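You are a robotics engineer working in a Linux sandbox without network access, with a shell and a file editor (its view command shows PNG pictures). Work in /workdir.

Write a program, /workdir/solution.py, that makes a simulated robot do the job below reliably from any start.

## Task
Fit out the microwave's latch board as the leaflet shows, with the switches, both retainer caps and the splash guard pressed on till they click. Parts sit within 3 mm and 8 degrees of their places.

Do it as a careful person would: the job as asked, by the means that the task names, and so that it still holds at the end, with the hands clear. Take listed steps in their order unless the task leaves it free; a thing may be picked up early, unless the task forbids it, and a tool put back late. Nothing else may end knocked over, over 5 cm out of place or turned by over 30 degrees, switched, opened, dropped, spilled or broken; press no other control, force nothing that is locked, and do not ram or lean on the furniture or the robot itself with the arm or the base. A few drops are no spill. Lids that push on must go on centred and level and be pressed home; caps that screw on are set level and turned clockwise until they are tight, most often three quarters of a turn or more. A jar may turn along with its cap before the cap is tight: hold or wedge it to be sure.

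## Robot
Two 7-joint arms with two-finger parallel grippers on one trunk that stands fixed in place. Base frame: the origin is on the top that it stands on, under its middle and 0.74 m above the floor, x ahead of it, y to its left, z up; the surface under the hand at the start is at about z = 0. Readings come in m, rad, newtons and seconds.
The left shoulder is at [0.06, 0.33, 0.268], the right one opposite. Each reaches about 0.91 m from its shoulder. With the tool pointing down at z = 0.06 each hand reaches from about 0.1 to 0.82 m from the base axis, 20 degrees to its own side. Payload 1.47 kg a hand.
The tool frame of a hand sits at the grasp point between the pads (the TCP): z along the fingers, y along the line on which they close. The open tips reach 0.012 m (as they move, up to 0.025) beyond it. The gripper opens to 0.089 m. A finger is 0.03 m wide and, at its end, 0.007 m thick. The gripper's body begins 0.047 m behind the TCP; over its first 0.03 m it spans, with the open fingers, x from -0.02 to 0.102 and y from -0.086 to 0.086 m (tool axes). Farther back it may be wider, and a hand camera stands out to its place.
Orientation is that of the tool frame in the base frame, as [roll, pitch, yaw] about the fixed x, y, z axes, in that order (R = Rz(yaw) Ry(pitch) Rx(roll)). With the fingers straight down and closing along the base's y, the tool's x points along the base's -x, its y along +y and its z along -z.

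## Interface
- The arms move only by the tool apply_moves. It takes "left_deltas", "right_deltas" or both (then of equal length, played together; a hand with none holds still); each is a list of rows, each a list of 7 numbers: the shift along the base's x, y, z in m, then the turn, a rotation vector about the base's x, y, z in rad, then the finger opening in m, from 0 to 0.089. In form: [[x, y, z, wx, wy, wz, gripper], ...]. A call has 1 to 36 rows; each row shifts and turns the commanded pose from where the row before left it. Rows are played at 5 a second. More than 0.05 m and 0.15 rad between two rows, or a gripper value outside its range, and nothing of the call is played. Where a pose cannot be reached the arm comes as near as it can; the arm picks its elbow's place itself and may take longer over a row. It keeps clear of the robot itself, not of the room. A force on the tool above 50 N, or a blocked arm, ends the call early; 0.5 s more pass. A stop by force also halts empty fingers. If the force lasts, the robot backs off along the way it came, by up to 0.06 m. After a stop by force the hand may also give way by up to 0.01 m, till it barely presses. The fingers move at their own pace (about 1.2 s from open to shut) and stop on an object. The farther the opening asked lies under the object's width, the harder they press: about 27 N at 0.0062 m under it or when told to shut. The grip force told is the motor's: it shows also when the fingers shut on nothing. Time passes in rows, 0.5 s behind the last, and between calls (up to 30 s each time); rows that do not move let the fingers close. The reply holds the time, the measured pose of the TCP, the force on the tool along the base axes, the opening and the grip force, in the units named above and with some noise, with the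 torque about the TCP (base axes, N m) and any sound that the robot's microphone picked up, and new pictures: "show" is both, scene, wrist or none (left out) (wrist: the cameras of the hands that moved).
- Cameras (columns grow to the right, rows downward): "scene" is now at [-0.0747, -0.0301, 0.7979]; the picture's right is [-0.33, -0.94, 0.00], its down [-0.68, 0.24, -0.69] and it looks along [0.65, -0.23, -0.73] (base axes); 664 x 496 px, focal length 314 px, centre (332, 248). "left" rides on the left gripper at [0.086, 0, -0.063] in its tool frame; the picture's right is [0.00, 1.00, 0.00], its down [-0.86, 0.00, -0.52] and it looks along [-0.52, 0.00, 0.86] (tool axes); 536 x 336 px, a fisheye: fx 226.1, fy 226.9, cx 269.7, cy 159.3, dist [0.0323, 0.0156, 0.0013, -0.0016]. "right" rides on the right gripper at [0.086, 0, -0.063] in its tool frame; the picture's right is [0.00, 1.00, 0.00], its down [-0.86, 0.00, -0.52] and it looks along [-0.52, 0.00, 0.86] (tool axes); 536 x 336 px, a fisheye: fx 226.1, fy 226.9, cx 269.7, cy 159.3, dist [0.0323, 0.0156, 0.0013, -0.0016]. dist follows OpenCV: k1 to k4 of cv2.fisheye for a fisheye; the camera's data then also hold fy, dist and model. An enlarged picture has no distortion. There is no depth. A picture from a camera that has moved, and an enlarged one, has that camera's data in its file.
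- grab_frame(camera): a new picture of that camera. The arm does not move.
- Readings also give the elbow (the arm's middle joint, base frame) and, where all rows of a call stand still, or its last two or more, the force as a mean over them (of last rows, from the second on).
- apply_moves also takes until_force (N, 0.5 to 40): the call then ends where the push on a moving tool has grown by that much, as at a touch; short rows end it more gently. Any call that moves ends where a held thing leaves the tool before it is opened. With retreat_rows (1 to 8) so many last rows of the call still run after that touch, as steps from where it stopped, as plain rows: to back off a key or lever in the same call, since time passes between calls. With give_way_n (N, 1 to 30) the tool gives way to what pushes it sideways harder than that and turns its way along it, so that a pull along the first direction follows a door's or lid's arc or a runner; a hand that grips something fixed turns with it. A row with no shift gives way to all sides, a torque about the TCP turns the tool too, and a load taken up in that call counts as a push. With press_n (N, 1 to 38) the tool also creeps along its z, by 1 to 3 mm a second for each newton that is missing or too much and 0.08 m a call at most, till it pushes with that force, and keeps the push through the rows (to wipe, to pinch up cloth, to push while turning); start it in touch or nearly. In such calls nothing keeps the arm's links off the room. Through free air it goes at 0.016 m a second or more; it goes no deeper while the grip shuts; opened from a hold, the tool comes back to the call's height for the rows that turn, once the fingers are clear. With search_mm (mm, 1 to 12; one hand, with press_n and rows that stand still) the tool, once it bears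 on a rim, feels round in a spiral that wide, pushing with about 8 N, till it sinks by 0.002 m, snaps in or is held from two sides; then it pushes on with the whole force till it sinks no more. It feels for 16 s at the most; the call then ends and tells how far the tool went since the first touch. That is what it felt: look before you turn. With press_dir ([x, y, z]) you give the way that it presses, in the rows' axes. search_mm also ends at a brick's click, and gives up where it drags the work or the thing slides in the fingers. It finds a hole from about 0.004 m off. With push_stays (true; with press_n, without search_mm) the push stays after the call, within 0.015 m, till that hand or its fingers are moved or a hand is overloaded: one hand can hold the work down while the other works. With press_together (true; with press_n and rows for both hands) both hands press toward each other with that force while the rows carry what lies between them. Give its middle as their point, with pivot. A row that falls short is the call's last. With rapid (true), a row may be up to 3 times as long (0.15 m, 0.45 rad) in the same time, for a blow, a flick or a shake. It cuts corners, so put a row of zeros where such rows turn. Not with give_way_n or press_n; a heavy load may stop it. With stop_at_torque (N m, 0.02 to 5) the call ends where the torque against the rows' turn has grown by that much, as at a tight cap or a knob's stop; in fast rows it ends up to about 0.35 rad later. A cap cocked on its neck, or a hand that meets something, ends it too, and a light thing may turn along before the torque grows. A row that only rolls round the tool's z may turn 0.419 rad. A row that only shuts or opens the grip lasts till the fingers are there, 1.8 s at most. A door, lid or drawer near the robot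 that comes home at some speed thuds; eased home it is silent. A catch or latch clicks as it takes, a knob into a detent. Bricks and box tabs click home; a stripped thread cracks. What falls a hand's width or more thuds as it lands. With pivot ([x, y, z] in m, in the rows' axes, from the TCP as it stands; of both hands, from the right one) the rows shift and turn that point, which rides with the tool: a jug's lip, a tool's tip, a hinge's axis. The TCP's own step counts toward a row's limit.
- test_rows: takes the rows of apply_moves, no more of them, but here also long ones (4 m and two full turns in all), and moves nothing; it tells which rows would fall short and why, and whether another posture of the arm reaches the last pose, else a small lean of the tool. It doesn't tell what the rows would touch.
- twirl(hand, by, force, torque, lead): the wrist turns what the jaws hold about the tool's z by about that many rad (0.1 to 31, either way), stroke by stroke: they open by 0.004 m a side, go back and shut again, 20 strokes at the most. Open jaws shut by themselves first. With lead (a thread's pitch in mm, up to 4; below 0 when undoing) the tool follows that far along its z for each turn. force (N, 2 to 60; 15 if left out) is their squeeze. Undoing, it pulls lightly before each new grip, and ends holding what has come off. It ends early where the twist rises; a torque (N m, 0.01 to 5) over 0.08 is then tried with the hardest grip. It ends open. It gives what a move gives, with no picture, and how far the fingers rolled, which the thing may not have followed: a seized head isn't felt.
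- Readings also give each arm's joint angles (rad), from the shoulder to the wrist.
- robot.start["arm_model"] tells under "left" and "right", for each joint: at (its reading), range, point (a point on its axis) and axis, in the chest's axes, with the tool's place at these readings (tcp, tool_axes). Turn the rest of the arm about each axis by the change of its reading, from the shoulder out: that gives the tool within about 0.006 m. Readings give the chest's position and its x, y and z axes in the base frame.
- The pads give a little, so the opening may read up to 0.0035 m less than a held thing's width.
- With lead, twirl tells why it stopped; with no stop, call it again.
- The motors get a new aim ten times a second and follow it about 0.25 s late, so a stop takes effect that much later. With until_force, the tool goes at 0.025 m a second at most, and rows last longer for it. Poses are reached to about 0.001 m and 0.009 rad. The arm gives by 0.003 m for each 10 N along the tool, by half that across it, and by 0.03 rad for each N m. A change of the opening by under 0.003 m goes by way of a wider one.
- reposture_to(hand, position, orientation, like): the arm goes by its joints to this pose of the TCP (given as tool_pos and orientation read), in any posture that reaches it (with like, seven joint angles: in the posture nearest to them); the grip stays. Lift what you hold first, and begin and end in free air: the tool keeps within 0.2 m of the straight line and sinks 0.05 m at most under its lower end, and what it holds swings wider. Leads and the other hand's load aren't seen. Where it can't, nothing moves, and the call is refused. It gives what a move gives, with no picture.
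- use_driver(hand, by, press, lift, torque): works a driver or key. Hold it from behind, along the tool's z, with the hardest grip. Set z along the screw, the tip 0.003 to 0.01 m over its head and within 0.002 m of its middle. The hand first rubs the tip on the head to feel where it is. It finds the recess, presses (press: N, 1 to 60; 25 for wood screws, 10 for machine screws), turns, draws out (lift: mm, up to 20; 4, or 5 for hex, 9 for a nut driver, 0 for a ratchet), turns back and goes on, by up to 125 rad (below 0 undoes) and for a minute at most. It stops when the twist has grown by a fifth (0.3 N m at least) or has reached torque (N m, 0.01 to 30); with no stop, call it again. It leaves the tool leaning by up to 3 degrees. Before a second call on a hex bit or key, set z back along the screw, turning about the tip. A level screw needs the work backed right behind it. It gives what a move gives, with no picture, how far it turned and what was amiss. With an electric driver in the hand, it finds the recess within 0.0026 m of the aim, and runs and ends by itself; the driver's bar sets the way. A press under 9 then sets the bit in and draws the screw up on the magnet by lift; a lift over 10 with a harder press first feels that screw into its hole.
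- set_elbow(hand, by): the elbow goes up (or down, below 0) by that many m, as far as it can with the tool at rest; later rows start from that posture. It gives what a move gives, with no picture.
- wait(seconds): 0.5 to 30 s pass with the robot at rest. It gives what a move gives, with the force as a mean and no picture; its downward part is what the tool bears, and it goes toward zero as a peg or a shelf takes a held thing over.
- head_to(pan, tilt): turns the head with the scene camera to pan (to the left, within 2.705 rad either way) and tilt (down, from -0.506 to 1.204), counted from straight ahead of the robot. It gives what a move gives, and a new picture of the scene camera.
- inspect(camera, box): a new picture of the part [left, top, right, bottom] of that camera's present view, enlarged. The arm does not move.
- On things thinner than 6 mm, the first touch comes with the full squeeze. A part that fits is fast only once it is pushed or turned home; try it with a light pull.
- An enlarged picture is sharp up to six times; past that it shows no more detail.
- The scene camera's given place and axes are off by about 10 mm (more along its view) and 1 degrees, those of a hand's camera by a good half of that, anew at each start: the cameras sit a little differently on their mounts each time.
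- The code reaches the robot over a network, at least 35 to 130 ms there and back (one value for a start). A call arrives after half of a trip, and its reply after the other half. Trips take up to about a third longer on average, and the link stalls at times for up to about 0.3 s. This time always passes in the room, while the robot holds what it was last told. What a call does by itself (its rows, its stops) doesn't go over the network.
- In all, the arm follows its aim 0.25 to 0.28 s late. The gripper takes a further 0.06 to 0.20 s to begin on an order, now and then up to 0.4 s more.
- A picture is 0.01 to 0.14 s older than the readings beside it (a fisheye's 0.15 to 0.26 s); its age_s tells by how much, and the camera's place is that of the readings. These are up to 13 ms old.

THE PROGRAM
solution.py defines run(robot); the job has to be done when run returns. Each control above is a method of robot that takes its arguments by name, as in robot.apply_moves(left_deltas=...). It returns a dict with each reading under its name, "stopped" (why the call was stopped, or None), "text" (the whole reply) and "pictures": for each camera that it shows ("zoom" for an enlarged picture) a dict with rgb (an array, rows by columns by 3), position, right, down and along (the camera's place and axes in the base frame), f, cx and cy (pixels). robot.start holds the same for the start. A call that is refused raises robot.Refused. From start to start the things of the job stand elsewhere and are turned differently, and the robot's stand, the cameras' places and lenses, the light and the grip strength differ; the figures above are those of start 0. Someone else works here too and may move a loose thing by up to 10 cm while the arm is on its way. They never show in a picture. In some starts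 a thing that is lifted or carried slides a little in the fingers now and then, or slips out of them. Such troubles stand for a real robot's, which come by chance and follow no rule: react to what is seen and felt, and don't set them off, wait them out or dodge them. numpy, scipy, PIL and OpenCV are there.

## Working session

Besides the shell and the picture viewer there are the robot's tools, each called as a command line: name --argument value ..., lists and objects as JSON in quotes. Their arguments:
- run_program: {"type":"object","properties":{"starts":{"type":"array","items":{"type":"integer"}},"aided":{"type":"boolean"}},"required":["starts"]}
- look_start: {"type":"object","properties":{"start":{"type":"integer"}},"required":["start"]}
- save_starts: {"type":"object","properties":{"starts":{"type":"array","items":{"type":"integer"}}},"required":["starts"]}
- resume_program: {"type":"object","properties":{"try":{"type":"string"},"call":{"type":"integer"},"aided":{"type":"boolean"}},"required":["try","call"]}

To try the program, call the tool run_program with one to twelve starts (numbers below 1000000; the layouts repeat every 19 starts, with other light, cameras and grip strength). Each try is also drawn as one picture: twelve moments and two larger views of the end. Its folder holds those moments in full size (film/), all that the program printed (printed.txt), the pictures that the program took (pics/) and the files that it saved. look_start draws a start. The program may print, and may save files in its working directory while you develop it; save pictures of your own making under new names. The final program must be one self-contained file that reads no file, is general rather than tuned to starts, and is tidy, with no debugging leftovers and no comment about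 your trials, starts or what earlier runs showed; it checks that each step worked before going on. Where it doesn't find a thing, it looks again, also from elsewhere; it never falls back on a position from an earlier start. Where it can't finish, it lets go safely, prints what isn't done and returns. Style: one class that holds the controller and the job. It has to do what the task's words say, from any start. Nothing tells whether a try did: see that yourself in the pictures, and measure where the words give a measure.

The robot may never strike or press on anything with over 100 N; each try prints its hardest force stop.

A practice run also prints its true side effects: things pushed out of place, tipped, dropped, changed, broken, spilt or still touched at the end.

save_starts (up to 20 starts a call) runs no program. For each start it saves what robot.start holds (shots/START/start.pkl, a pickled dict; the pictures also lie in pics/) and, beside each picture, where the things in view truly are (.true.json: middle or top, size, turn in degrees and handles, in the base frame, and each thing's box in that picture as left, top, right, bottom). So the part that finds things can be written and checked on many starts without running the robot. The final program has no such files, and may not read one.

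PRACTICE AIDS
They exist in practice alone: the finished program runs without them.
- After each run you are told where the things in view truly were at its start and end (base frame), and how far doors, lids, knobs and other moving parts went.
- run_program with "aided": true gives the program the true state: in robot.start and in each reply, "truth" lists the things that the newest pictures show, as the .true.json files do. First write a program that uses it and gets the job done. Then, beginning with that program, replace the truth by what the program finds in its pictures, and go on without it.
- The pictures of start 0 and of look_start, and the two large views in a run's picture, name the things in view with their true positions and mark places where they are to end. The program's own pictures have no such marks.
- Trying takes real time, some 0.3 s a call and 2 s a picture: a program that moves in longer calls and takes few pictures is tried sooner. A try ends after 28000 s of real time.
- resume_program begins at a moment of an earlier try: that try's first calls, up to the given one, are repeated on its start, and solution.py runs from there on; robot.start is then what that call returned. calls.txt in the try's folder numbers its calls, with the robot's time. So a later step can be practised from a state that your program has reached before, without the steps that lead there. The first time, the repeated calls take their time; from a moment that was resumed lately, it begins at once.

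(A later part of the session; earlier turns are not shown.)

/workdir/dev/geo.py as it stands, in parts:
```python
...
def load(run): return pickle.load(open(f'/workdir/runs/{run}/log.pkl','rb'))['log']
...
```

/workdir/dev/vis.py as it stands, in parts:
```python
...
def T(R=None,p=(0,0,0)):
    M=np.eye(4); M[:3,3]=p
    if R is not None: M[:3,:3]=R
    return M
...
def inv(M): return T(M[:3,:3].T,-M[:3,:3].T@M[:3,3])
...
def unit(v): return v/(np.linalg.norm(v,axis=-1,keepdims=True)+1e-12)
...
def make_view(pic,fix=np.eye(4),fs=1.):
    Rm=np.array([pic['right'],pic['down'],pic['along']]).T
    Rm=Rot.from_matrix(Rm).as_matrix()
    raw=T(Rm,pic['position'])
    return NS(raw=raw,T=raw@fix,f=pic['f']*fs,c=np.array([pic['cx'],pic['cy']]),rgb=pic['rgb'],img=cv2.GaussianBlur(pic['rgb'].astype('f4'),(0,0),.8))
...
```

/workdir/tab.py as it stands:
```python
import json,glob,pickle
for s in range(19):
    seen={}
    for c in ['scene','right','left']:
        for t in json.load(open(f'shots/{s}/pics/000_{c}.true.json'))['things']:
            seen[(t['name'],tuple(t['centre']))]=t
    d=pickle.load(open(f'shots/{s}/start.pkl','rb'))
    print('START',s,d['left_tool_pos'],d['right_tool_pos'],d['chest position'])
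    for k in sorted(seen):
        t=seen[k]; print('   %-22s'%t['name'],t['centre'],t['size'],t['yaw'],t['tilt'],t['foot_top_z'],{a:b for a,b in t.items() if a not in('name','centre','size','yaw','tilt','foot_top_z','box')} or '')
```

View /tmp/a.png

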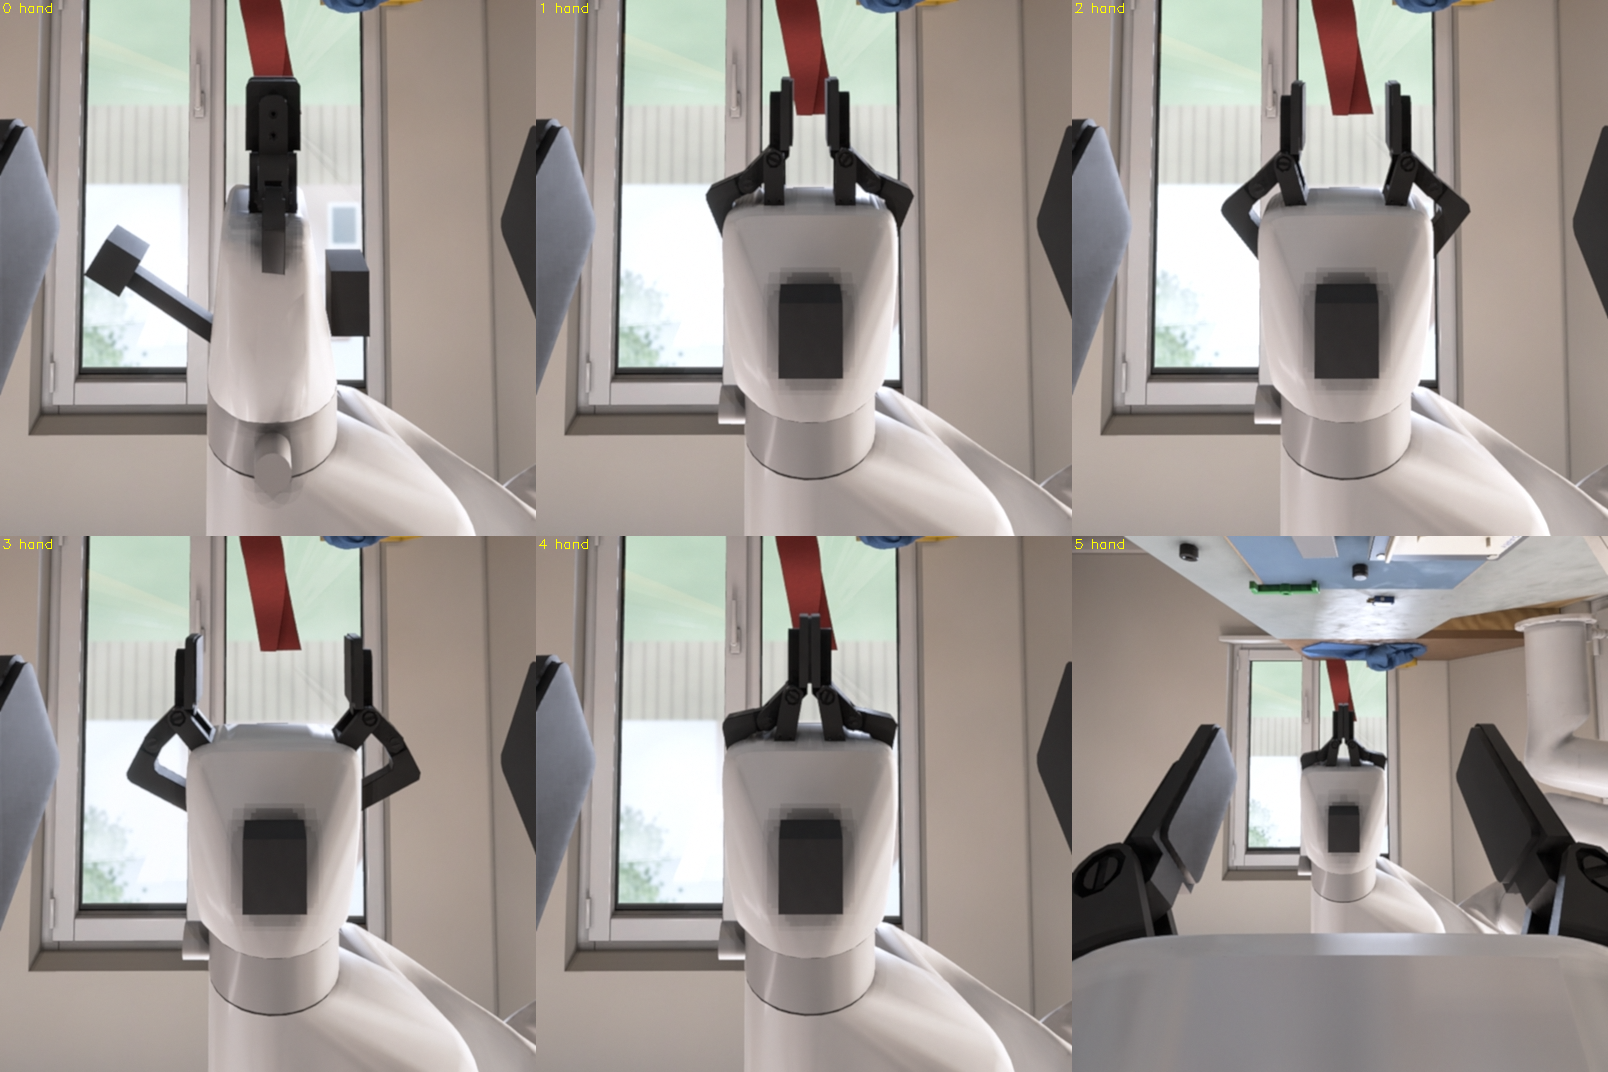

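View /workdir/start0/pics/000_scene.png

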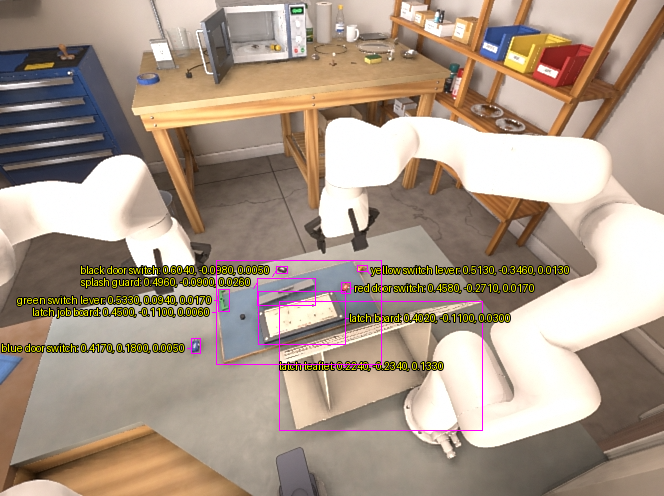

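```bash
cd /workdir; cat > dev/t_hand.py <<'E'
from geo import *
L=load('011_start0')
def back(i,uv,axis,val=0):
    l=L[i]; v=make_view(l['pic']); X=T(l['other'][1],l['other'][0]); Tc=inv(X)@v.T
    d=Tc[:3,:3]@np.r_[(np.array(uv)-v.c)/v.f,1]; o=Tc[:3,3]
    return (o+d*(val-o[axis])/d[axis])*1000
print('side')
for n,uv,val in [('tipL',(246,80),.012),('tipR',(299,80),.012),('padend',(247,150),.012),('body top L',(228,186),.0),('body L',(222,225),0.04),('bodyR',(305,225),.04),('body bottom L',(208,400),0),('body bottomR',(336,400),0),('cam1',(119,226),0),('cam2',(85,273),0),('cam3',(119,295),0),('cam4',(149,247),0),('stalk',(212,325),0),('box1',(326,250),0),('box2',(369,270),0.02),('box3',(369,335),0.02),('knob',(273,470),.05)]:
    print(n,back(0,uv,1,val),back(0,uv,1,-val))
print('front')
for i,pts in [(1,[(781,78),(792,78),(827,78),(838,78),(770,92),(849,92),(765,160),(856,160),(706,190),(913,190),(722,235),(724,230),(896,230),(748,450),(875,450),(719,390)]),(2,[(1293,82),(1281,96),(1400,82),(1410,96),(1222,208),(1470,208)]),(3,[(186,635),(175,650),(360,635),(372,650),(127,773),(420,773)]),(4,[(800,615),(819,615),(788,630),(831,630),(723,720),(897,720)])]:
    for uv in pts: print(i,uv,back(i,(uv[0]-536*(i%3),uv[1]-536*(i//3)),0,0))
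E
cd dev; python3 t_hand.py; cd ..; python3 -c "
import pickle
s=pickle.load(open('shots/0/start.pkl','rb'))
print(s.keys()); print(s['arm_model']); print(s['text'])"
```

```text
side
tipL [13.24 12.   27.22] [ 14.17 -12.    25.25]
tipR [-18.04  12.    27.41] [-19.36 -12.    25.46]
padend [ 12.28  12.   -13.42] [ 13.14 -12.   -18.32]
body top L [ 23.99   0.   -37.32] [ 23.99   0.   -37.32]
body L [ 24.2  40.  -47. ] [ 30.46 -40.   -73.6 ]
bodyR [-19.91  40.   -46.77] [-25.21 -40.   -73.31]
body bottom L [  34.34    0.   -160.81] [  34.34    0.   -160.81]
body bottomR [ -41.04    0.   -160.51] [ -41.04    0.   -160.51]
cam1 [ 89.15   0.   -61.2 ] [ 89.15   0.   -61.2 ]
cam2 [108.75   0.   -88.66] [108.75   0.   -88.66]
cam3 [  88.16    0.   -101.27] [  88.16    0.   -101.27]
cam4 [ 70.89   0.   -73.37] [ 70.89   0.   -73.37]
stalk [  32.56    0.   -118.24] [  32.56    0.   -118.24]
box1 [-35.18   0.   -74.6 ] [-35.18   0.   -74.6 ]
box2 [-57.37  20.   -77.96] [-64.46 -20.   -94.25]
box3 [ -57.17   20.   -113.24] [ -64.24  -20.   -133.86]
knob [  -3.51   50.   -162.92] [  -4.81  -50.   -236.54]
front
1 (781, 78) [ 0.   14.64 27.19]
1 (792, 78) [ 0.    7.91 27.21]
1 (827, 78) [  0.   -13.5   27.26]
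1 (838, 78) [  0.   -20.24  27.28]
1 (770, 92) [ 0.   21.31 18.69]
1 (849, 92) [  0.   -26.95  18.81]
1 (765, 160) [  0.    24.03 -22.09]
1 (856, 160) [  0.   -31.09 -21.98]
1 (706, 190) [  0.    59.45 -39.93]
1 (913, 190) [  0.   -65.45 -39.69]
1 (722, 235) [  0.    49.44 -66.31]
1 (724, 230) [  0.    48.28 -63.39]
1 (896, 230) [  0.   -54.98 -63.21]
1 (748, 450) [   0.     32.6  -188.48]
1 (875, 450) [   0.    -41.63 -188.45]
1 (719, 390) [   0.     50.   -155.04]
2 (1293, 82) [ 0.   29.3  24.72]
2 (1281, 96) [ 0.   36.54 16.23]
2 (1400, 82) [  0.   -36.14  24.89]
2 (1410, 96) [  0.   -42.22  16.43]
2 (1222, 208) [  0.    71.3  -50.55]
2 (1470, 208) [  0.   -78.   -50.27]
3 (186, 635) [ 0.   50.54 14.38]
3 (175, 650) [ 0.   57.11  5.33]
3 (360, 635) [  0.   -55.64  14.65]
3 (372, 650) [  0.   -62.88   5.62]
3 (127, 773) [  0.    84.77 -67.54]
3 (420, 773) [  0.   -90.99 -67.24]
4 (800, 615) [ 0.    3.02 26.41]
4 (819, 615) [ 0.   -8.61 26.44]
4 (788, 630) [ 0.   10.31 17.31]
4 (831, 630) [  0.   -15.95  17.37]
4 (723, 720) [  0.    49.25 -36.57]
4 (897, 720) [  0.   -55.82 -36.36]
dict_keys(['stopped', 'text', 't', 'left_tool_pos', 'left_orientation', 'left_ft_force', 'left_wrist_torque', 'left_gripper_width', 'left_gripper_force', 'left_joint angles', 'left_elbow', 'right_tool_pos', 'right_orientation', 'right_ft_force', 'right_wrist_torque', 'right_gripper_width', 'right_gripper_force', 'right_joint angles', 'right_elbow', 'chest position', 'chest axes', 'head pan, tilt', 'pictures', 'arm_model'])
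{'left': {'at': [0.99397, -0.19635, -0.50091, 2.14396, -0.10175, 1.17251, -2.60089], 'range': [[-3.05433, 3.05433], [-2.02458, 2.05949], [-3.05433, 3.05433], [-0.05236, 3.15905], [-3.05433, 3.05433], [-1.65806, 3.10669], [-3.05433, 3.05433]], 'point': [[0.06, 0.33, 0.0], [0.06, 0.33, 0.0], [0.0288, 0.3779, 0.2874], [0.0746, 0.3538, 0.2964], [0.3749, 0.1826, 0.2345], [0.3749, 0.1826, 0.2345], [0.44, 0.1435, 0.1375]], 'axis': [[0.0, 0.0, -1.0], [0.8382, 0.5453, 0.0], [0.1064, -0.1636, -0.9808], [0.4785, 0.8731, -0.0937], [-0.7901, 0.4746, 0.388], [0.5149, 0.8572, -0.0001], [0.0002, 0.0, 1.0]], 'slides': [False, False, False, False, False, False, False], 'tcp': [0.44, 0.1435, -0.0123], 'tool_axes': [[-1.0, 0.0002, 0.0002], [0.0002, 1.0, 0.0], [-0.0002, 0.0, -1.0]]}, 'right': {'at': [1.34687, -0.64874, -0.81961, 2.25182, -0.466, 1.38823, -2.40995], 'range': [[-3.05433, 3.05433], [-2.02458, 2.05949], [-3.05433, 3.05433], [-0.05236, 3.15905], [-3.05433, 3.05433], [-1.65806, 3.10669], [-3.05433, 3.05433]], 'point': [[0.06, -0.33, 0.0], [0.06, -0.33, 0.0], [0.0207, -0.5026, 0.2335], [0.0645, -0.4833, 0.2552], [0.3477, -0.2758, 0.2612], [0.3477, -0.2758, 0.2612], [0.4043, -0.2251, 0.1642]], 'axis': [[0.0, 0.0, 1.0], [-0.9751, 0.222, 0.0], [-0.1341, -0.5892, 0.7968], [-0.5363, 0.7193, 0.4416], [0.7319, 0.6569, -0.1813], [-0.668, 0.7441, -0.0003], [0.0004, -0.0001, -1.0]], 'slides': [False, False, False, False, False, False, False], 'tcp': [0.4044, -0.2251, 0.0144], 'tool_axes': [[-1.0, 0.0001, -0.0004], [0.0001, 1.0, -0.0001], [0.0004, -0.0001, -1.0]]}}
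t: 0.0
left_tool_pos: [0.4399, 0.1432, 0.2556]
left_orientation: [-3.141, 0.0, 3.142]
left_ft_force: [0.6, 0.6, 0.0]
left_wrist_torque: [0.01, 0.01, 0.01]
left_gripper_width: 0.0885
left_gripper_force: 0.1
left_joint angles: [0.995, -0.197, -0.501, 2.143, -0.101, 1.173, -2.601]
left_elbow: [0.0743, 0.3528, 0.564]
right_tool_pos: [0.4045, -0.2252, 0.2821]
right_orientation: [-3.141, 0.0, -3.142]
right_ft_force: [-0.2, -0.2, 0.2]
right_wrist_torque: [0.02, -0.02, 0.02]
right_gripper_width: 0.089
right_gripper_force: 0.1
right_joint angles: [1.347, -0.649, -0.82, 2.251, -0.466, 1.388, -2.41]
right_elbow: [0.0655, -0.4812, 0.5208]
chest position: [0.0002, -0.0001, 0.268]
chest axes: [[1.0, -0.0002, 0.0], [0.0002, 1.0, 0.0], [0.0, 0.0, 1.0]]
head pan, tilt: [-0.339, 0.812]
```

```bash
cd /workdir; python3 tab.py | head -60; cat shots/0/pics/000_scene.true.json | head -80; ls runs/004_start0/pics runs/005_start0/pics
```

```text
START 0 [0.4399, 0.1432, 0.2556] [0.4045, -0.2252, 0.2821] [0.0002, -0.0001, 0.268]
   black door switch      [0.604, -0.098, 0.005] [0.037, 0.018, 0.01] 47.0 0 [0.0, 0.01] 
   black retainer cap     [0.455, 0.048, 0.018] [0.015, 0.015, 0.011] 106.0 0 [0.012, 0.023] 
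   black retainer cap     [0.605, 0.034, 0.006] [0.015, 0.015, 0.011] 104.0 180 [0.0, 0.011] 
   blue door switch       [0.417, 0.18, 0.005] [0.037, 0.018, 0.01] -8.0 0 [0.0, 0.01] 
   green switch lever     [0.533, 0.094, 0.017] [0.074, 0.022, 0.01] -178.0 0 [0.012, 0.022] 
   latch board            [0.402, -0.11, 0.03] [0.23, 0.1, 0.035] 90.0 0 [0.012, 0.047] 
   latch job board        [0.45, -0.11, 0.006] [0.45, 0.22, 0.012] 90.0 0 [0.0, 0.012] 
   latch leaflet          [0.224, -0.234, 0.133] [0.42, 0.193, 0.265] 89.0 0 [0.0, 0.265] 
   red door switch        [0.458, -0.271, 0.017] [0.037, 0.018, 0.01] -44.0 0 [0.012, 0.022] 
   splash guard           [0.496, -0.09, 0.026] [0.176, 0.027, 0.027] -84.0 0 [0.012, 0.039] 
   yellow switch lever    [0.513, -0.346, 0.013] [0.037, 0.022, 0.01] 127.0 29 [0.0, 0.027] 
START 1 [0.3385, 0.3157, 0.3624] [0.3858, -0.068, 0.355] [0.0001, 0.0, 0.2682]
   black door switch      [0.432, -0.081, 0.017] [0.037, 0.018, 0.01] -79.0 0 [0.012, 0.022] 
   black retainer cap     [0.293, 0.258, 0.018] [0.015, 0.015, 0.011] -59.0 0 [0.012, 0.023] 
   black retainer cap     [0.368, 0.322, 0.006] [0.015, 0.015, 0.011] -165.0 0 [0.0, 0.011] 
   blue door switch       [0.496, 0.294, 0.005] [0.037, 0.018, 0.01] 71.0 0 [0.0, 0.01] 
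   green switch lever     [0.457, 0.127, 0.017] [0.074, 0.022, 0.01] 106.0 0 [0.012, 0.022] 
   latch board            [0.352, 0.04, 0.03] [0.23, 0.1, 0.035] 90.0 0 [0.012, 0.047] 
   latch job board        [0.4, 0.04, 0.006] [0.45, 0.22, 0.012] 90.0 0 [0.0, 0.012] 
   latch leaflet          [0.163, -0.003, 0.133] [0.42, 0.193, 0.265] 92.0 0 [0.0, 0.265] 
   red door switch        [0.458, -0.231, 0.005] [0.037, 0.018, 0.01] -143.0 0 [0.0, 0.01] 
   splash guard           [0.539, 0.0, 0.011] [0.176, 0.027, 0.027] -91.0 130 [-0.008, 0.03] 
   yellow switch lever    [0.575, 0.003, 0.005] [0.037, 0.022, 0.01] -39.0 0 [0.0, 0.01] 
START 2 [0.5018, 0.0131, 0.2899] [0.3819, -0.3802, 0.3171] [0.0, -0.0001, 0.2677]
   black door switch      [0.602, -0.327, 0.005] [0.037, 0.018, 0.01] 166.0 0 [0.0, 0.01] 
   black retainer cap     [0.536, 0.01, 0.018] [0.015, 0.015, 0.011] -21.0 0 [0.012, 0.023] 
   black retainer cap     [0.604, -0.027, 0.006] [0.015, 0.015, 0.011] 131.0 0 [0.0, 0.011] 
   blue door switch       [0.304, -0.045, 0.005] [0.037, 0.018, 0.01] 85.0 0 [0.0, 0.01] 
   green switch lever     [0.5, -0.103, 0.017] [0.074, 0.022, 0.01] 105.0 0 [0.012, 0.022] 
   latch board            [0.402, -0.21, 0.03] [0.23, 0.1, 0.035] 90.0 0 [0.012, 0.047] 
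   latch job board        [0.45, -0.21, 0.006] [0.45, 0.22, 0.012] 90.0 0 [0.0, 0.012] 
   latch leaflet          [0.224, -0.291, 0.133] [0.42, 0.193, 0.265] 90.0 0 [0.0, 0.265] 
   red door switch        [0.605, -0.404, 0.005] [0.037, 0.018, 0.01] 9.0 0 [0.0, 0.01] 
   splash guard           [0.552, -0.223, 0.021] [0.176, 0.027, 0.027] 145.0 33 [-0.01, 0.052] 
   yellow switch lever    [0.429, -0.504, 0.005] [0.037, 0.022, 0.01] -82.0 0 [0.0, 0.01] 
START 3 [0.3727, 0.324, 0.3358] [0.3856, -0.0691, 0.3072] [0.0001, -0.0001, 0.268]
   black door switch      [0.571, 0.014, 0.005] [0.037, 0.018, 0.01] 88.0 0 [0.0, 0.01] 
   black retainer cap     [0.484, 0.235, 0.018] [0.015, 0.015, 0.011] 175.0 0 [0.012, 0.023] 
   black retainer cap     [0.535, 0.29, 0.006] [0.015, 0.015, 0.011] 66.0 0 [0.0, 0.011] 
   blue door switch       [0.277, 0.245, 0.009] [0.037, 0.018, 0.01] 68.0 90 [0.0, 0.018] 
   green switch lever     [0.3, 0.357, 0.005] [0.074, 0.022, 0.01] 127.0 0 [0.0, 0.01] 
   latch board            [0.352, 0.04, 0.03] [0.23, 0.1, 0.035] 90.0 0 [0.012, 0.047] 
   latch job board        [0.4, 0.04, 0.006] [0.45, 0.22, 0.012] 90.0 0 [0.0, 0.012] 
   latch leaflet          [0.162, -0.002, 0.133] [0.42, 0.193, 0.265] 91.0 0 [0.0, 0.265] 
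   red door switch        [0.538, 0.176, 0.005] [0.037, 0.018, 0.01] 73.0 0 [0.0, 0.01] 
   splash guard           [0.465, 0.04, 0.026] [0.176, 0.027, 0.027] 90.0 0 [0.012, 0.039] 
   yellow switch lever    [0.309, -0.111, 0.017] [0.037, 0.022, 0.01] -177.0 0 [0.012, 0.022] 
START 4 [0.4114, 0.3404, 0.2678] [0.5493, -0.3298, 0.2679] [0.0001, 0.0, 0.2679]
   black door switch      [0.408, -0.015, 0.017] [0.037, 0.018, 0.01] 34.0 0 [0.012, 0.022] 
   black retainer cap     [0.247, 0.291, 0.006] [0.015, 0.015, 0.011] 75.0 0 [0.0, 0.011] 
   black retainer cap     [0.551, 0.047, 0.006] [0.015, 0.015, 0.011] -124.0 0 [0.0, 0.011] 
   blue door switch       [0.28, 0.44, 0.005] [0.037, 0.018, 0.01] -137.0 0 [0.0, 0.01] 
   green switch lever     [0.515, 0.418, 0.005] [0.074, 0.022, 0.01] -147.0 0 [0.0, 0.01] 
   latch board            [0.352, 0.14, 0.03] [0.23, 0.1, 0.035] 90.0 0 [0.012, 0.047] 
   latch job board        [0.4, 0.14, 0.006] [0.45, 0.22, 0.012] 90.0 0 [0.0, 0.012] 
   latch leaflet          [0.159, 0.02, 0.133] [0.42, 0.193, 0.265] 90.0 0 [0.0, 0.265] 
   red door switch        [0.557, 0.247, 0.005] [0.037, 0.018, 0.01] -64.0 0 [0.0, 0.01] 
   splash guard           [0.465, 0.14, 0.026] [0.176, 0.027, 0.027] 90.0 0 [0.012, 0.039] 
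   yellow switch lever    [0.33, -0.028, 0.017] [0.037, 0.022, 0.01] 90.0 0 [0.012, 0.022] 
{"time_s": 0.0, "things": [{"name": "yellow switch lever", "centre": [0.513, -0.346, 0.013], "size": [0.037, 0.022, 0.01], "yaw": 127.0, "tilt": 29, "foot_top_z": [0.0, 0.027], "box": [357, 265, 367, 271]}, {"name": "green switch lever", "centre": [0.533, 0.094, 0.017], "size": [0.074, 0.022, 0.01], "yaw": -178.0, "tilt": 0, "foot_top_z": [0.012, 0.022], "box": [218, 289, 229, 311]}, {"name": "black door switch", "centre": [0.604, -0.098, 0.005], "size": [0.037, 0.018, 0.01], "yaw": 47.0, "tilt": 0, "foot_top_z": [0.0, 0.01], "box": [276, 266, 287, 273]}, {"name": "red door switch", "centre": [0.458, -0.271, 0.017], "size": [0.037, 0.018, 0.01], "yaw": -44.0, "tilt": 0, "foot_top_z": [0.012, 0.022], "box": [341, 282, 350, 293]}, {"name": "blue door switch", "centre": [0.417, 0.18, 0.005], "size": [0.037, 0.018, 0.01], "yaw": -8.0, "tilt": 0, "foot_top_z": [0.0, 0.01], "box": [191, 338, 200, 353]}, {"name": "black retainer cap", "centre": [0.605, 0.034, 0.006], "size": [0.015, 0.015, 0.011], "yaw": 104.0, "tilt": 180, "foot_top_z": [0.0, 0.011]}, {"name": "black retainer cap", "centre": [0.455, 0.048, 0.018], "size": [0.015, 0.015, 0.011], "yaw": 106.0, "tilt": 0, "foot_top_z": [0.012, 0.023]}, {"name": "splash guard", "centre": [0.496, -0.09, 0.026], "size": [0.176, 0.027, 0.027], "yaw": -84.0, "tilt": 0, "foot_top_z": [0.012, 0.039], "box": [257, 278, 315, 305]}, {"name": "latch leaflet", "centre": [0.224, -0.234, 0.133], "size": [0.42, 0.193, 0.265], "yaw": 89.0, "tilt": 0, "foot_top_z": [0.0, 0.265], "box": [279, 301, 482, 430]}, {"name": "latch board", "centre": [0.402, -0.11, 0.03], "size": [0.23, 0.1, 0.035], "yaw": 90.0, "tilt": 0, "foot_top_z": [0.012, 0.047], "box": [258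, 291, 345, 344]}, {"name": "latch job board", "centre": [0.45, -0.11, 0.006], "size": [0.45, 0.22, 0.012], "yaw": 90.0, "tilt": 0, "foot_top_z": [0.0, 0.012], "box": [216, 260, 381, 364]}]}runs/004_start0/pics:
000_left.json
000_left.png
000_right.json
000_right.png
000_scene.json
000_scene.png
003_right.json
003_right.png
005_right.json
005_right.png
005_scene.json
005_scene.png
006_zoom.json
006_zoom.png
007_zoom.json
007_zoom.png
008_zoom.json
008_zoom.png
009_zoom.json
009_zoom.png
010_zoom.json
010_zoom.png
011_zoom.json
011_zoom.png
012_zoom.json
012_zoom.png

runs/005_start0/pics:
000_left.json
000_left.png
000_right.json
000_right.png
000_scene.json
000_scene.png
005_right.json
005_right.png
006_zoom.json
006_zoom.png
007_zoom.json
007_zoom.png
008_zoom.json
008_zoom.png
009_zoom.json
009_zoom.png
010_zoom.json
010_zoom.png
011_zoom.json
011_zoom.png
012_zoom.json
012_zoom.pngTraceback (most recent call last):
  File "/workdir/tab.py", line 10, in <module>
    t=seen[k]; print('   %-22s'%t['name'],t['centre'],t['size'],t['yaw'],t['tilt'],t['foot_top_z'],{a:b for a,b in t.items() if a not in('name','centre','size','yaw','tilt','foot_top_z','box')} or '')
               ~~~~~^^^^^^^^^^^^^^^^^^^^^^^^^^^^^^^^^^^^^^^^^^^^^^^^^^^^^^^^^^^^^^^^^^^^^^^^^^^^^^^^^^^^^^^^^^^^^^^^^^^^^^^^^^^^^^^^^^^^^^^^^^^^^^^^^^^^^^^^^^^^^^^^^^^^^^^^^^^^^^^^^^^^^^^^^^^^^^^^^^^^
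BrokenPipeError: [Errno 32] Broken pipe
```

```bash
cd /workdir; python3 - <<'E'
import cv2,numpy as np,pickle
I=[]
for s in (1,2,4,6,8,12):
    d=pickle.load(open(f'shots/{s}/start.pkl','rb'))
    im=np.ascontiguousarray(d['pictures']['scene']['rgb'][...,::-1]); cv2.putText(im,str(s),(5,20),0,.8,(0,255,255),2); I.append(im)
cv2.imwrite('/tmp/a.png',np.vstack([np.hstack(I[:3]),np.hstack(I[3:])]))
a=cv2.imread('runs/004_start0/pics/006_zoom.png');b=cv2.imread('runs/005_start0/pics/005_right.png');c=cv2.imread('runs/005_start0/pics/006_zoom.png');d=cv2.imread('runs/004_start0/pics/005_right.png')
print(a.shape,b.shape,c.shape,d.shape)
H=max(a.shape[0],c.shape[0],b.shape[0]*2)
pad=lambda i:np.pad(i,((0,H-i.shape[0]),(0,0),(0,0)))
cv2.imwrite('/tmp/b.png',np.hstack([pad(a),pad(c),pad(np.vstack([b,d]))]))
E
```

```text
(536, 536, 3) (336, 536, 3) (536, 536, 3) (336, 536, 3)
```

View /tmp/a.png

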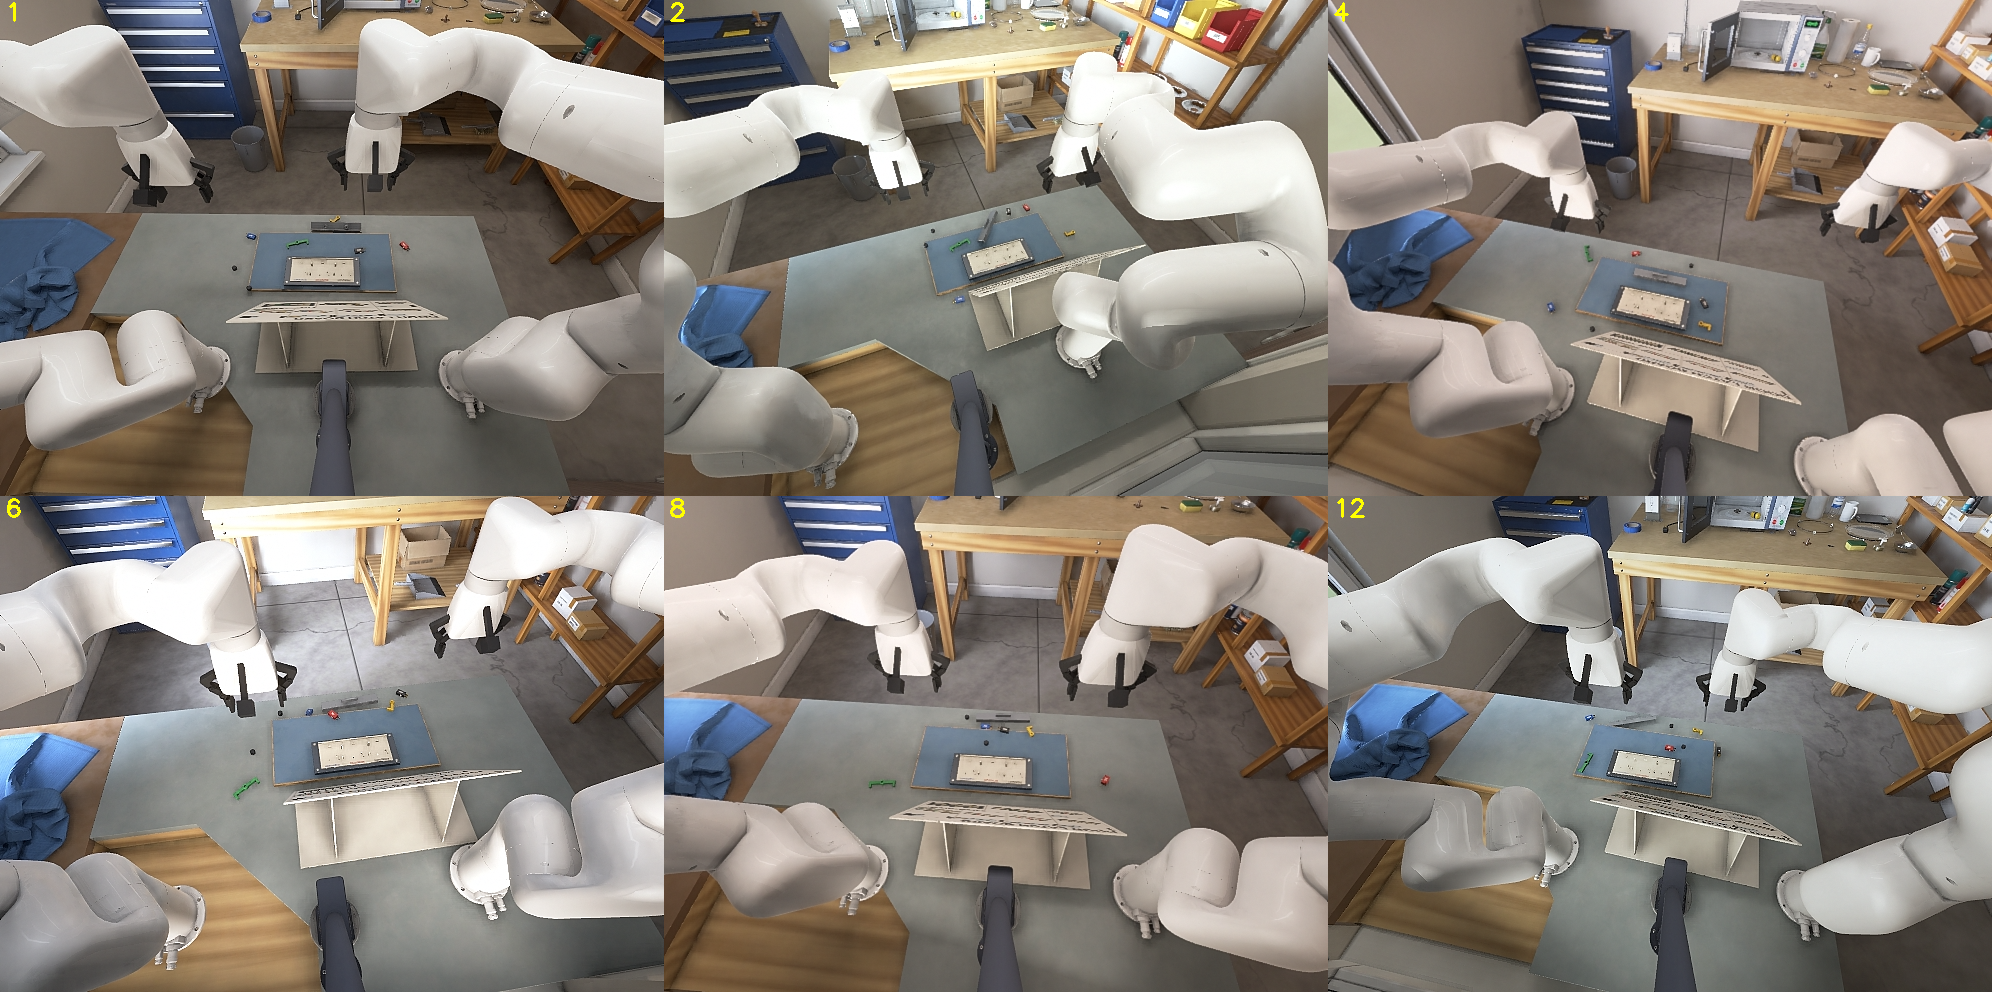

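View /tmp/b.png

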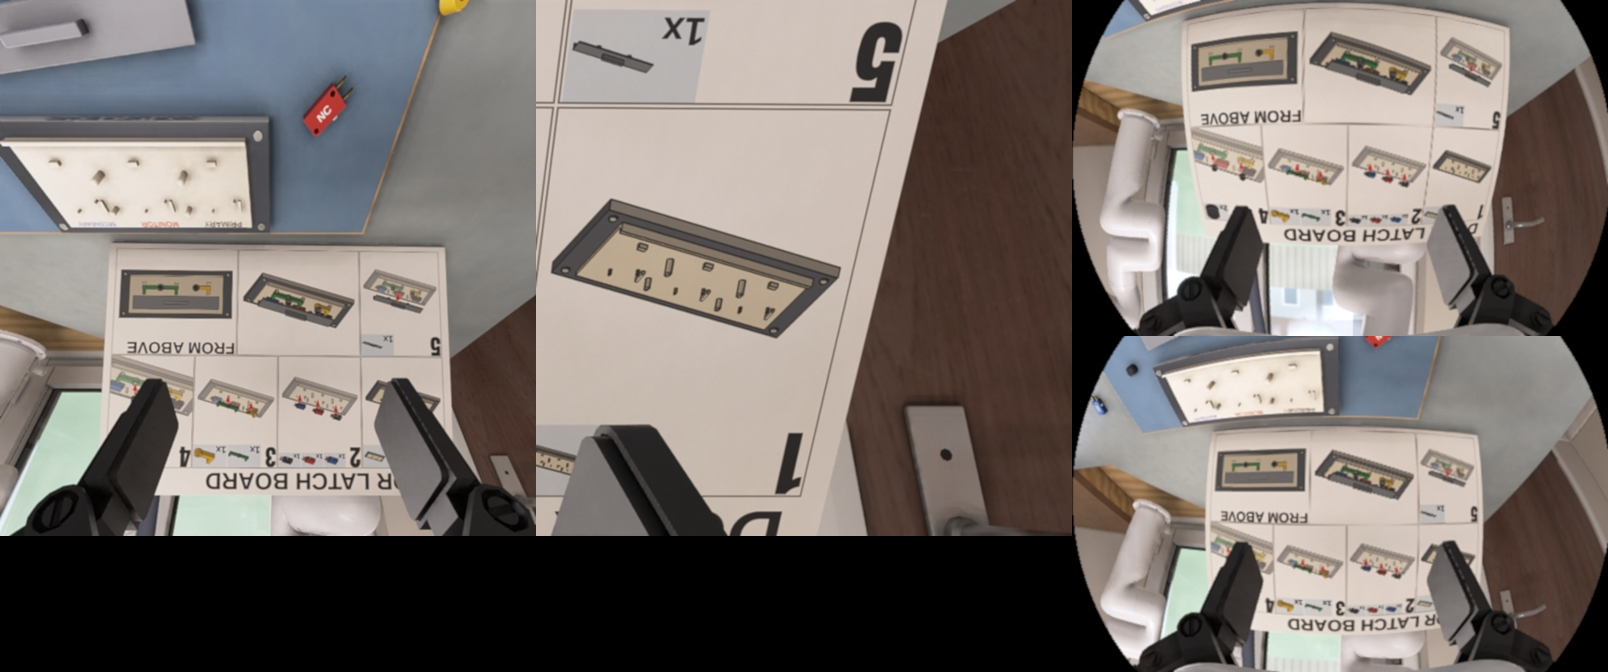

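```bash
cd /workdir/dev; cat > t_leaf.py <<'E'
from geo import *
import json
np.set_printoptions(precision=3)
def back(v,uv,z):
    d=v.T[:3,:3]@np.r_[(np.array(uv)-v.c)/v.f,1]; o=v.T[:3,3]
    return o+d*(z-o[2])/d[2]
for s,top,bot,base,plate in [(1,[(227,322),(447,319)],[(261,303),(411,301)],[(256,373),(417,371)],[(289,281),(355,281)]),(8,[(889-664,818-496),(1127-664,835-496)],[(927-664,801-496),(1090-664,812-496)],[(915-664,876-496),(1089-664,889-496)],[(956-664,781-496),(1026-664,785-496)])]:
    d=pickle.load(open(f'/workdir/shots/{s}/start.pkl','rb')); v=make_view(d['pictures']['scene'])
    print([back(v,u,.265) for u in top],[back(v,u,0) for u in bot],[back(v,u,0) for u in base],[back(v,u,.03) for u in plate])
    print([ (t['name'],t['centre'],t['yaw']) for t in json.load(open(f'/workdir/shots/{s}/pics/000_scene.true.json'))['things'] if 'latch' in t['name']])
import glob
for run in ('008_start1','009_start0','010_start9'):
    Q=pickle.load(open(f'/workdir/runs/{run}/log.pkl','rb'))['q']
    print(run)
    for h,rows,o in Q[::max(1,len(Q)//16)]:
        p=np.array(o[h+'_tool_pos']); R=Rot.from_euler('xyz',o[h+'_orientation']).as_matrix(); e=np.array(o[h+'_elbow']); S=np.array([.06,.33 if h=='left' else -.33,.268])
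        w=p-R[:,2]*.2; a=unit(w-S); up=unit(np.array([0,0,1])-a*a[2]); side=np.cross(up,a)
        print(h,p,round(np.degrees(np.arctan2(R[1,0],R[0,0]))),'swivel',round(np.degrees(np.arctan2((e-S)@side,(e-S)@up))),np.array(o[h+'_joint angles']).round(2),e)
E
python3 t_leaf.py
```

```text
[array([0.091, 0.207, 0.265]), array([ 0.111, -0.209,  0.265])] [array([0.239, 0.224, 0.   ]), array([ 0.26 , -0.221,  0.   ])] [array([0.047, 0.203, 0.   ]), array([ 0.066, -0.213,  0.   ])] [array([0.299, 0.144, 0.03 ]), array([ 0.306, -0.053,  0.03 ])]
[('latch board', [0.352, 0.04, 0.03], 90.0), ('latch leaflet', [0.163, -0.003, 0.133], 92.0), ('latch job board', [0.4, 0.04, 0.006], 90.0)]
[array([0.106, 0.205, 0.265]), array([ 0.104, -0.204,  0.265])] [array([0.256, 0.217, 0.   ]), array([ 0.254, -0.223,  0.   ])] [array([0.065, 0.208, 0.   ]), array([ 0.064, -0.201,  0.   ])] [array([0.307, 0.141, 0.03 ]), array([ 0.308, -0.049,  0.03 ])]
[('latch board', [0.352, 0.04, 0.03], 90.0), ('latch job board', [0.4, 0.04, 0.006], 90.0), ('latch leaflet', [0.158, -0.005, 0.133], 90.0)]
008_start1
right [ 0.401 -0.45   0.329] 180 swivel -31 [ 0.72 -0.63 -0.78  2.12 -0.42  1.51 -3.06] [-0.022 -0.452  0.528]
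left [0.353 0.04  0.18 ] 0 swivel -1 [ 0.56 -0.13  0.21  2.33  0.04  0.94  0.75] [0.065 0.317 0.565]
left [0.353 0.04  0.15 ] 40 swivel -1 [ 0.52 -0.09  0.26  2.37  0.03  0.85  1.45] [0.076 0.306 0.563]
left [0.333 0.01  0.12 ] 2 swivel 1 [0.73 0.17 0.13 2.14 0.   1.09 0.88] [0.129 0.26  0.549]
left [0.458 0.126 0.098] -140 swivel 0 [ 0.44  0.12  0.04  2.3  -0.01  0.71 -1.96] [0.14  0.288 0.553]
left [0.459 0.127 0.098] 0 swivel 0 [ 0.56  0.13 -0.1   2.3   0.02  0.72  0.46] [0.139 0.287 0.554]
left [0.459 0.126 0.147] 70 swivel 0 [ 0.63  0.03 -0.16  2.25  0.01  0.86  1.69] [0.114 0.301 0.559]
left [0.577 0.002 0.074] -70 swivel 0 [ 0.56  0.65  0.01  1.58 -0.01  0.91 -0.65] [0.246 0.213 0.467]
left [0.578 0.002 0.075] 70 swivel -17 [ 0.92  0.7  -0.45  1.57  0.36  0.95  1.57] [0.215 0.164 0.463]
left [ 0.543 -0.001  0.122] -140 swivel 5 [ 0.44  0.5   0.19  1.69 -0.11  0.96 -1.77] [0.221 0.241 0.501]
left [ 0.542 -0.001  0.122] -70 swivel 0 [ 0.64  0.49 -0.04  1.7   0.02  0.96 -0.63] [0.212 0.226 0.503]
left [ 0.543 -0.001  0.123] 0 swivel -8 [ 0.84  0.51 -0.28  1.68  0.16  0.98  0.5 ] [0.199 0.199 0.5  ]
left [ 0.543 -0.001  0.123] 70 swivel -15 [ 1.03  0.55 -0.52  1.68  0.32  1.    1.62] [0.181 0.178 0.495]
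left [0.553 0.028 0.123] 70 swivel -14 [ 0.99  0.52 -0.52  1.72  0.31  0.98  1.58] [0.184 0.191 0.496]
left [0.297 0.257 0.08 ] -70 swivel 10 [ 0.59 -0.54 -0.36  2.99 -0.3   0.69 -0.71] [-0.018  0.407  0.545]
left [0.297 0.256 0.08 ] 70 swivel -4 [ 0.18 -0.52  0.15  3.    0.13  0.67  1.43] [-0.043  0.342  0.547]
009_start0
left [0.401 0.451 0.33 ] -180 swivel 40 [ 0.9  -0.74 -0.86  2.1  -0.54  1.58 -2.96] [-0.017  0.489  0.509]
right [ 0.388 -0.111  0.11 ] 90 swivel -3 [ 1.22 -0.07 -0.63  2.48 -0.06  0.72 -0.93] [ 0.098 -0.32   0.564]
right [ 0.388 -0.111  0.11 ] 90 swivel -3 [ 1.22 -0.07 -0.63  2.48 -0.06  0.72 -0.93] [ 0.097 -0.322  0.564]
right [ 0.388 -0.111  0.11 ] 90 swivel -3 [ 1.22 -0.07 -0.63  2.48 -0.06  0.72 -0.93] [ 0.097 -0.322  0.564]
right [ 0.388 -0.111  0.11 ] 90 swivel -3 [ 1.22 -0.07 -0.63  2.48 -0.06  0.72 -0.93] [ 0.097 -0.322  0.564]
right [ 0.388 -0.111  0.11 ] 90 swivel -3 [ 1.22 -0.07 -0.63  2.48 -0.06  0.72 -0.93] [ 0.097 -0.322  0.564]
right [ 0.388 -0.11   0.111] 90 swivel -2 [ 1.22 -0.07 -0.62  2.48 -0.06  0.73 -0.93] [ 0.095 -0.32   0.562]
right [ 0.387 -0.11   0.111] 90 swivel -2 [ 1.22 -0.07 -0.62  2.48 -0.06  0.73 -0.93] [ 0.095 -0.32   0.562]
right [ 0.387 -0.11   0.111] 90 swivel -3 [ 1.22 -0.07 -0.62  2.48 -0.06  0.73 -0.93] [ 0.096 -0.321  0.563]
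right [ 0.386 -0.11   0.111] 90 swivel -3 [ 1.22 -0.08 -0.62  2.48 -0.07  0.73 -0.92] [ 0.097 -0.321  0.564]
right [ 0.387 -0.108  0.111] 90 swivel -2 [ 1.22 -0.08 -0.62  2.48 -0.06  0.73 -0.92] [ 0.097 -0.319  0.563]
right [ 0.386 -0.109  0.111] 90 swivel -2 [ 1.22 -0.08 -0.62  2.48 -0.06  0.73 -0.92] [ 0.097 -0.319  0.563]
right [ 0.386 -0.109  0.111] 90 swivel -2 [ 1.22 -0.08 -0.62  2.48 -0.06  0.73 -0.92] [ 0.097 -0.319  0.563]
right [ 0.386 -0.111  0.112] 90 swivel -3 [ 1.21 -0.08 -0.62  2.48 -0.07  0.73 -0.92] [ 0.096 -0.324  0.566]
right [ 0.387 -0.111  0.112] 90 swivel -2 [ 1.21 -0.08 -0.62  2.48 -0.07  0.73 -0.93] [ 0.097 -0.32   0.563]
right [ 0.387 -0.111  0.11 ] 90 swivel -2 [ 1.21 -0.08 -0.62  2.48 -0.07  0.73 -0.93] [ 0.097 -0.32   0.563]
right [ 0.386 -0.109  0.11 ] 90 swivel -2 [ 1.21 -0.08 -0.62  2.48 -0.06  0.72 -0.93] [ 0.096 -0.321  0.563]
right [ 0.387 -0.11   0.103] 90 swivel -2 [ 1.21 -0.05 -0.62  2.49 -0.04  0.7  -0.94] [ 0.099 -0.316  0.565]
right [ 0.387 -0.11   0.094] 90 swivel -1 [ 1.21 -0.03 -0.62  2.49 -0.02  0.67 -0.96] [ 0.102 -0.308  0.562]
right [ 0.387 -0.11   0.086] 90 swivel 0 [ 1.21  0.   -0.62  2.5   0.    0.65 -0.98] [ 0.105 -0.302  0.56 ]
010_start9
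left [0.4   0.451 0.33 ] 180 swivel 36 [ 0.81 -0.69 -0.82  2.11 -0.48  1.54 -3.01] [-0.02   0.47   0.517]
right [ 0.382 -0.08   0.12 ] -2 swivel 4 [ 1.18  0.14 -0.52  2.19  0.05  1.07  0.65] [ 0.117 -0.259  0.552]
right [ 0.533 -0.39   0.028] 71 swivel 15 [ 0.48  0.44 -0.6   2.2   0.43  0.61 -1.67] [ 0.22  -0.282  0.516]
right [ 0.388 -0.115  0.069] 90 swivel 1 [ 0.92  0.04 -0.34  2.52  0.02  0.58 -1.  ] [ 0.111 -0.294  0.562]
right [ 0.388 -0.114  0.055] 90 swivel 2 [ 0.91  0.08 -0.32  2.53  0.05  0.54 -1.02] [ 0.117 -0.282  0.554]
right [ 0.385 -0.116  0.176] 0 swivel -2 [ 0.8  -0.21 -0.22  2.42 -0.05  0.93  0.62] [ 0.06  -0.343  0.567]
right [ 0.535 -0.321  0.037] -96 swivel 14 [ 0.6   0.4  -0.58  2.21  0.38  0.62  1.43] [ 0.204 -0.264  0.522]
right [ 0.415 -0.145  0.063] 90 swivel 1 [ 0.72  0.07 -0.23  2.5   0.04  0.56 -1.12] [ 0.124 -0.293  0.555]
right [ 0.415 -0.153  0.105] 90 swivel -1 [ 0.7  -0.04 -0.24  2.48 -0.01  0.71 -1.09] [ 0.098 -0.315  0.563]
right [0.446 0.097 0.065] 90 swivel -6 [ 0.68  0.56  0.17  1.78 -0.13  0.82 -0.65] [ 0.209 -0.198  0.488]
right [ 0.413 -0.153  0.072] 89 swivel 0 [ 0.38  0.04  0.09  2.51 -0.01  0.59 -1.09] [ 0.116 -0.303  0.559]
right [ 0.416 -0.15   0.055] 90 swivel 0 [ 0.37  0.09  0.09  2.51 -0.02  0.54 -1.08] [ 0.132 -0.295  0.556]
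right [ 0.412 -0.152  0.103] 0 swivel 0 [ 0.32 -0.05  0.15  2.49  0.01  0.69  0.46] [ 0.097 -0.314  0.563]
right [ 0.516 -0.114  0.05 ] 90 swivel -5 [ 0.22  0.39  0.23  2.11 -0.15  0.64 -1.02] [ 0.211 -0.284  0.522]
right [ 0.382 -0.114  0.069] 90 swivel -1 [ 0.24  0.03  0.34  2.52  0.    0.61 -0.98] [ 0.111 -0.301  0.557]
right [ 0.382 -0.113  0.071] 90 swivel -1 [ 0.24  0.03  0.35  2.52  0.    0.61 -0.98] [ 0.111 -0.299  0.559]
right [ 0.382 -0.112  0.192] 0 swivel 6 [ 0.19 -0.25  0.38  2.4   0.13  0.97  0.49] [ 0.03  -0.316  0.563]
```

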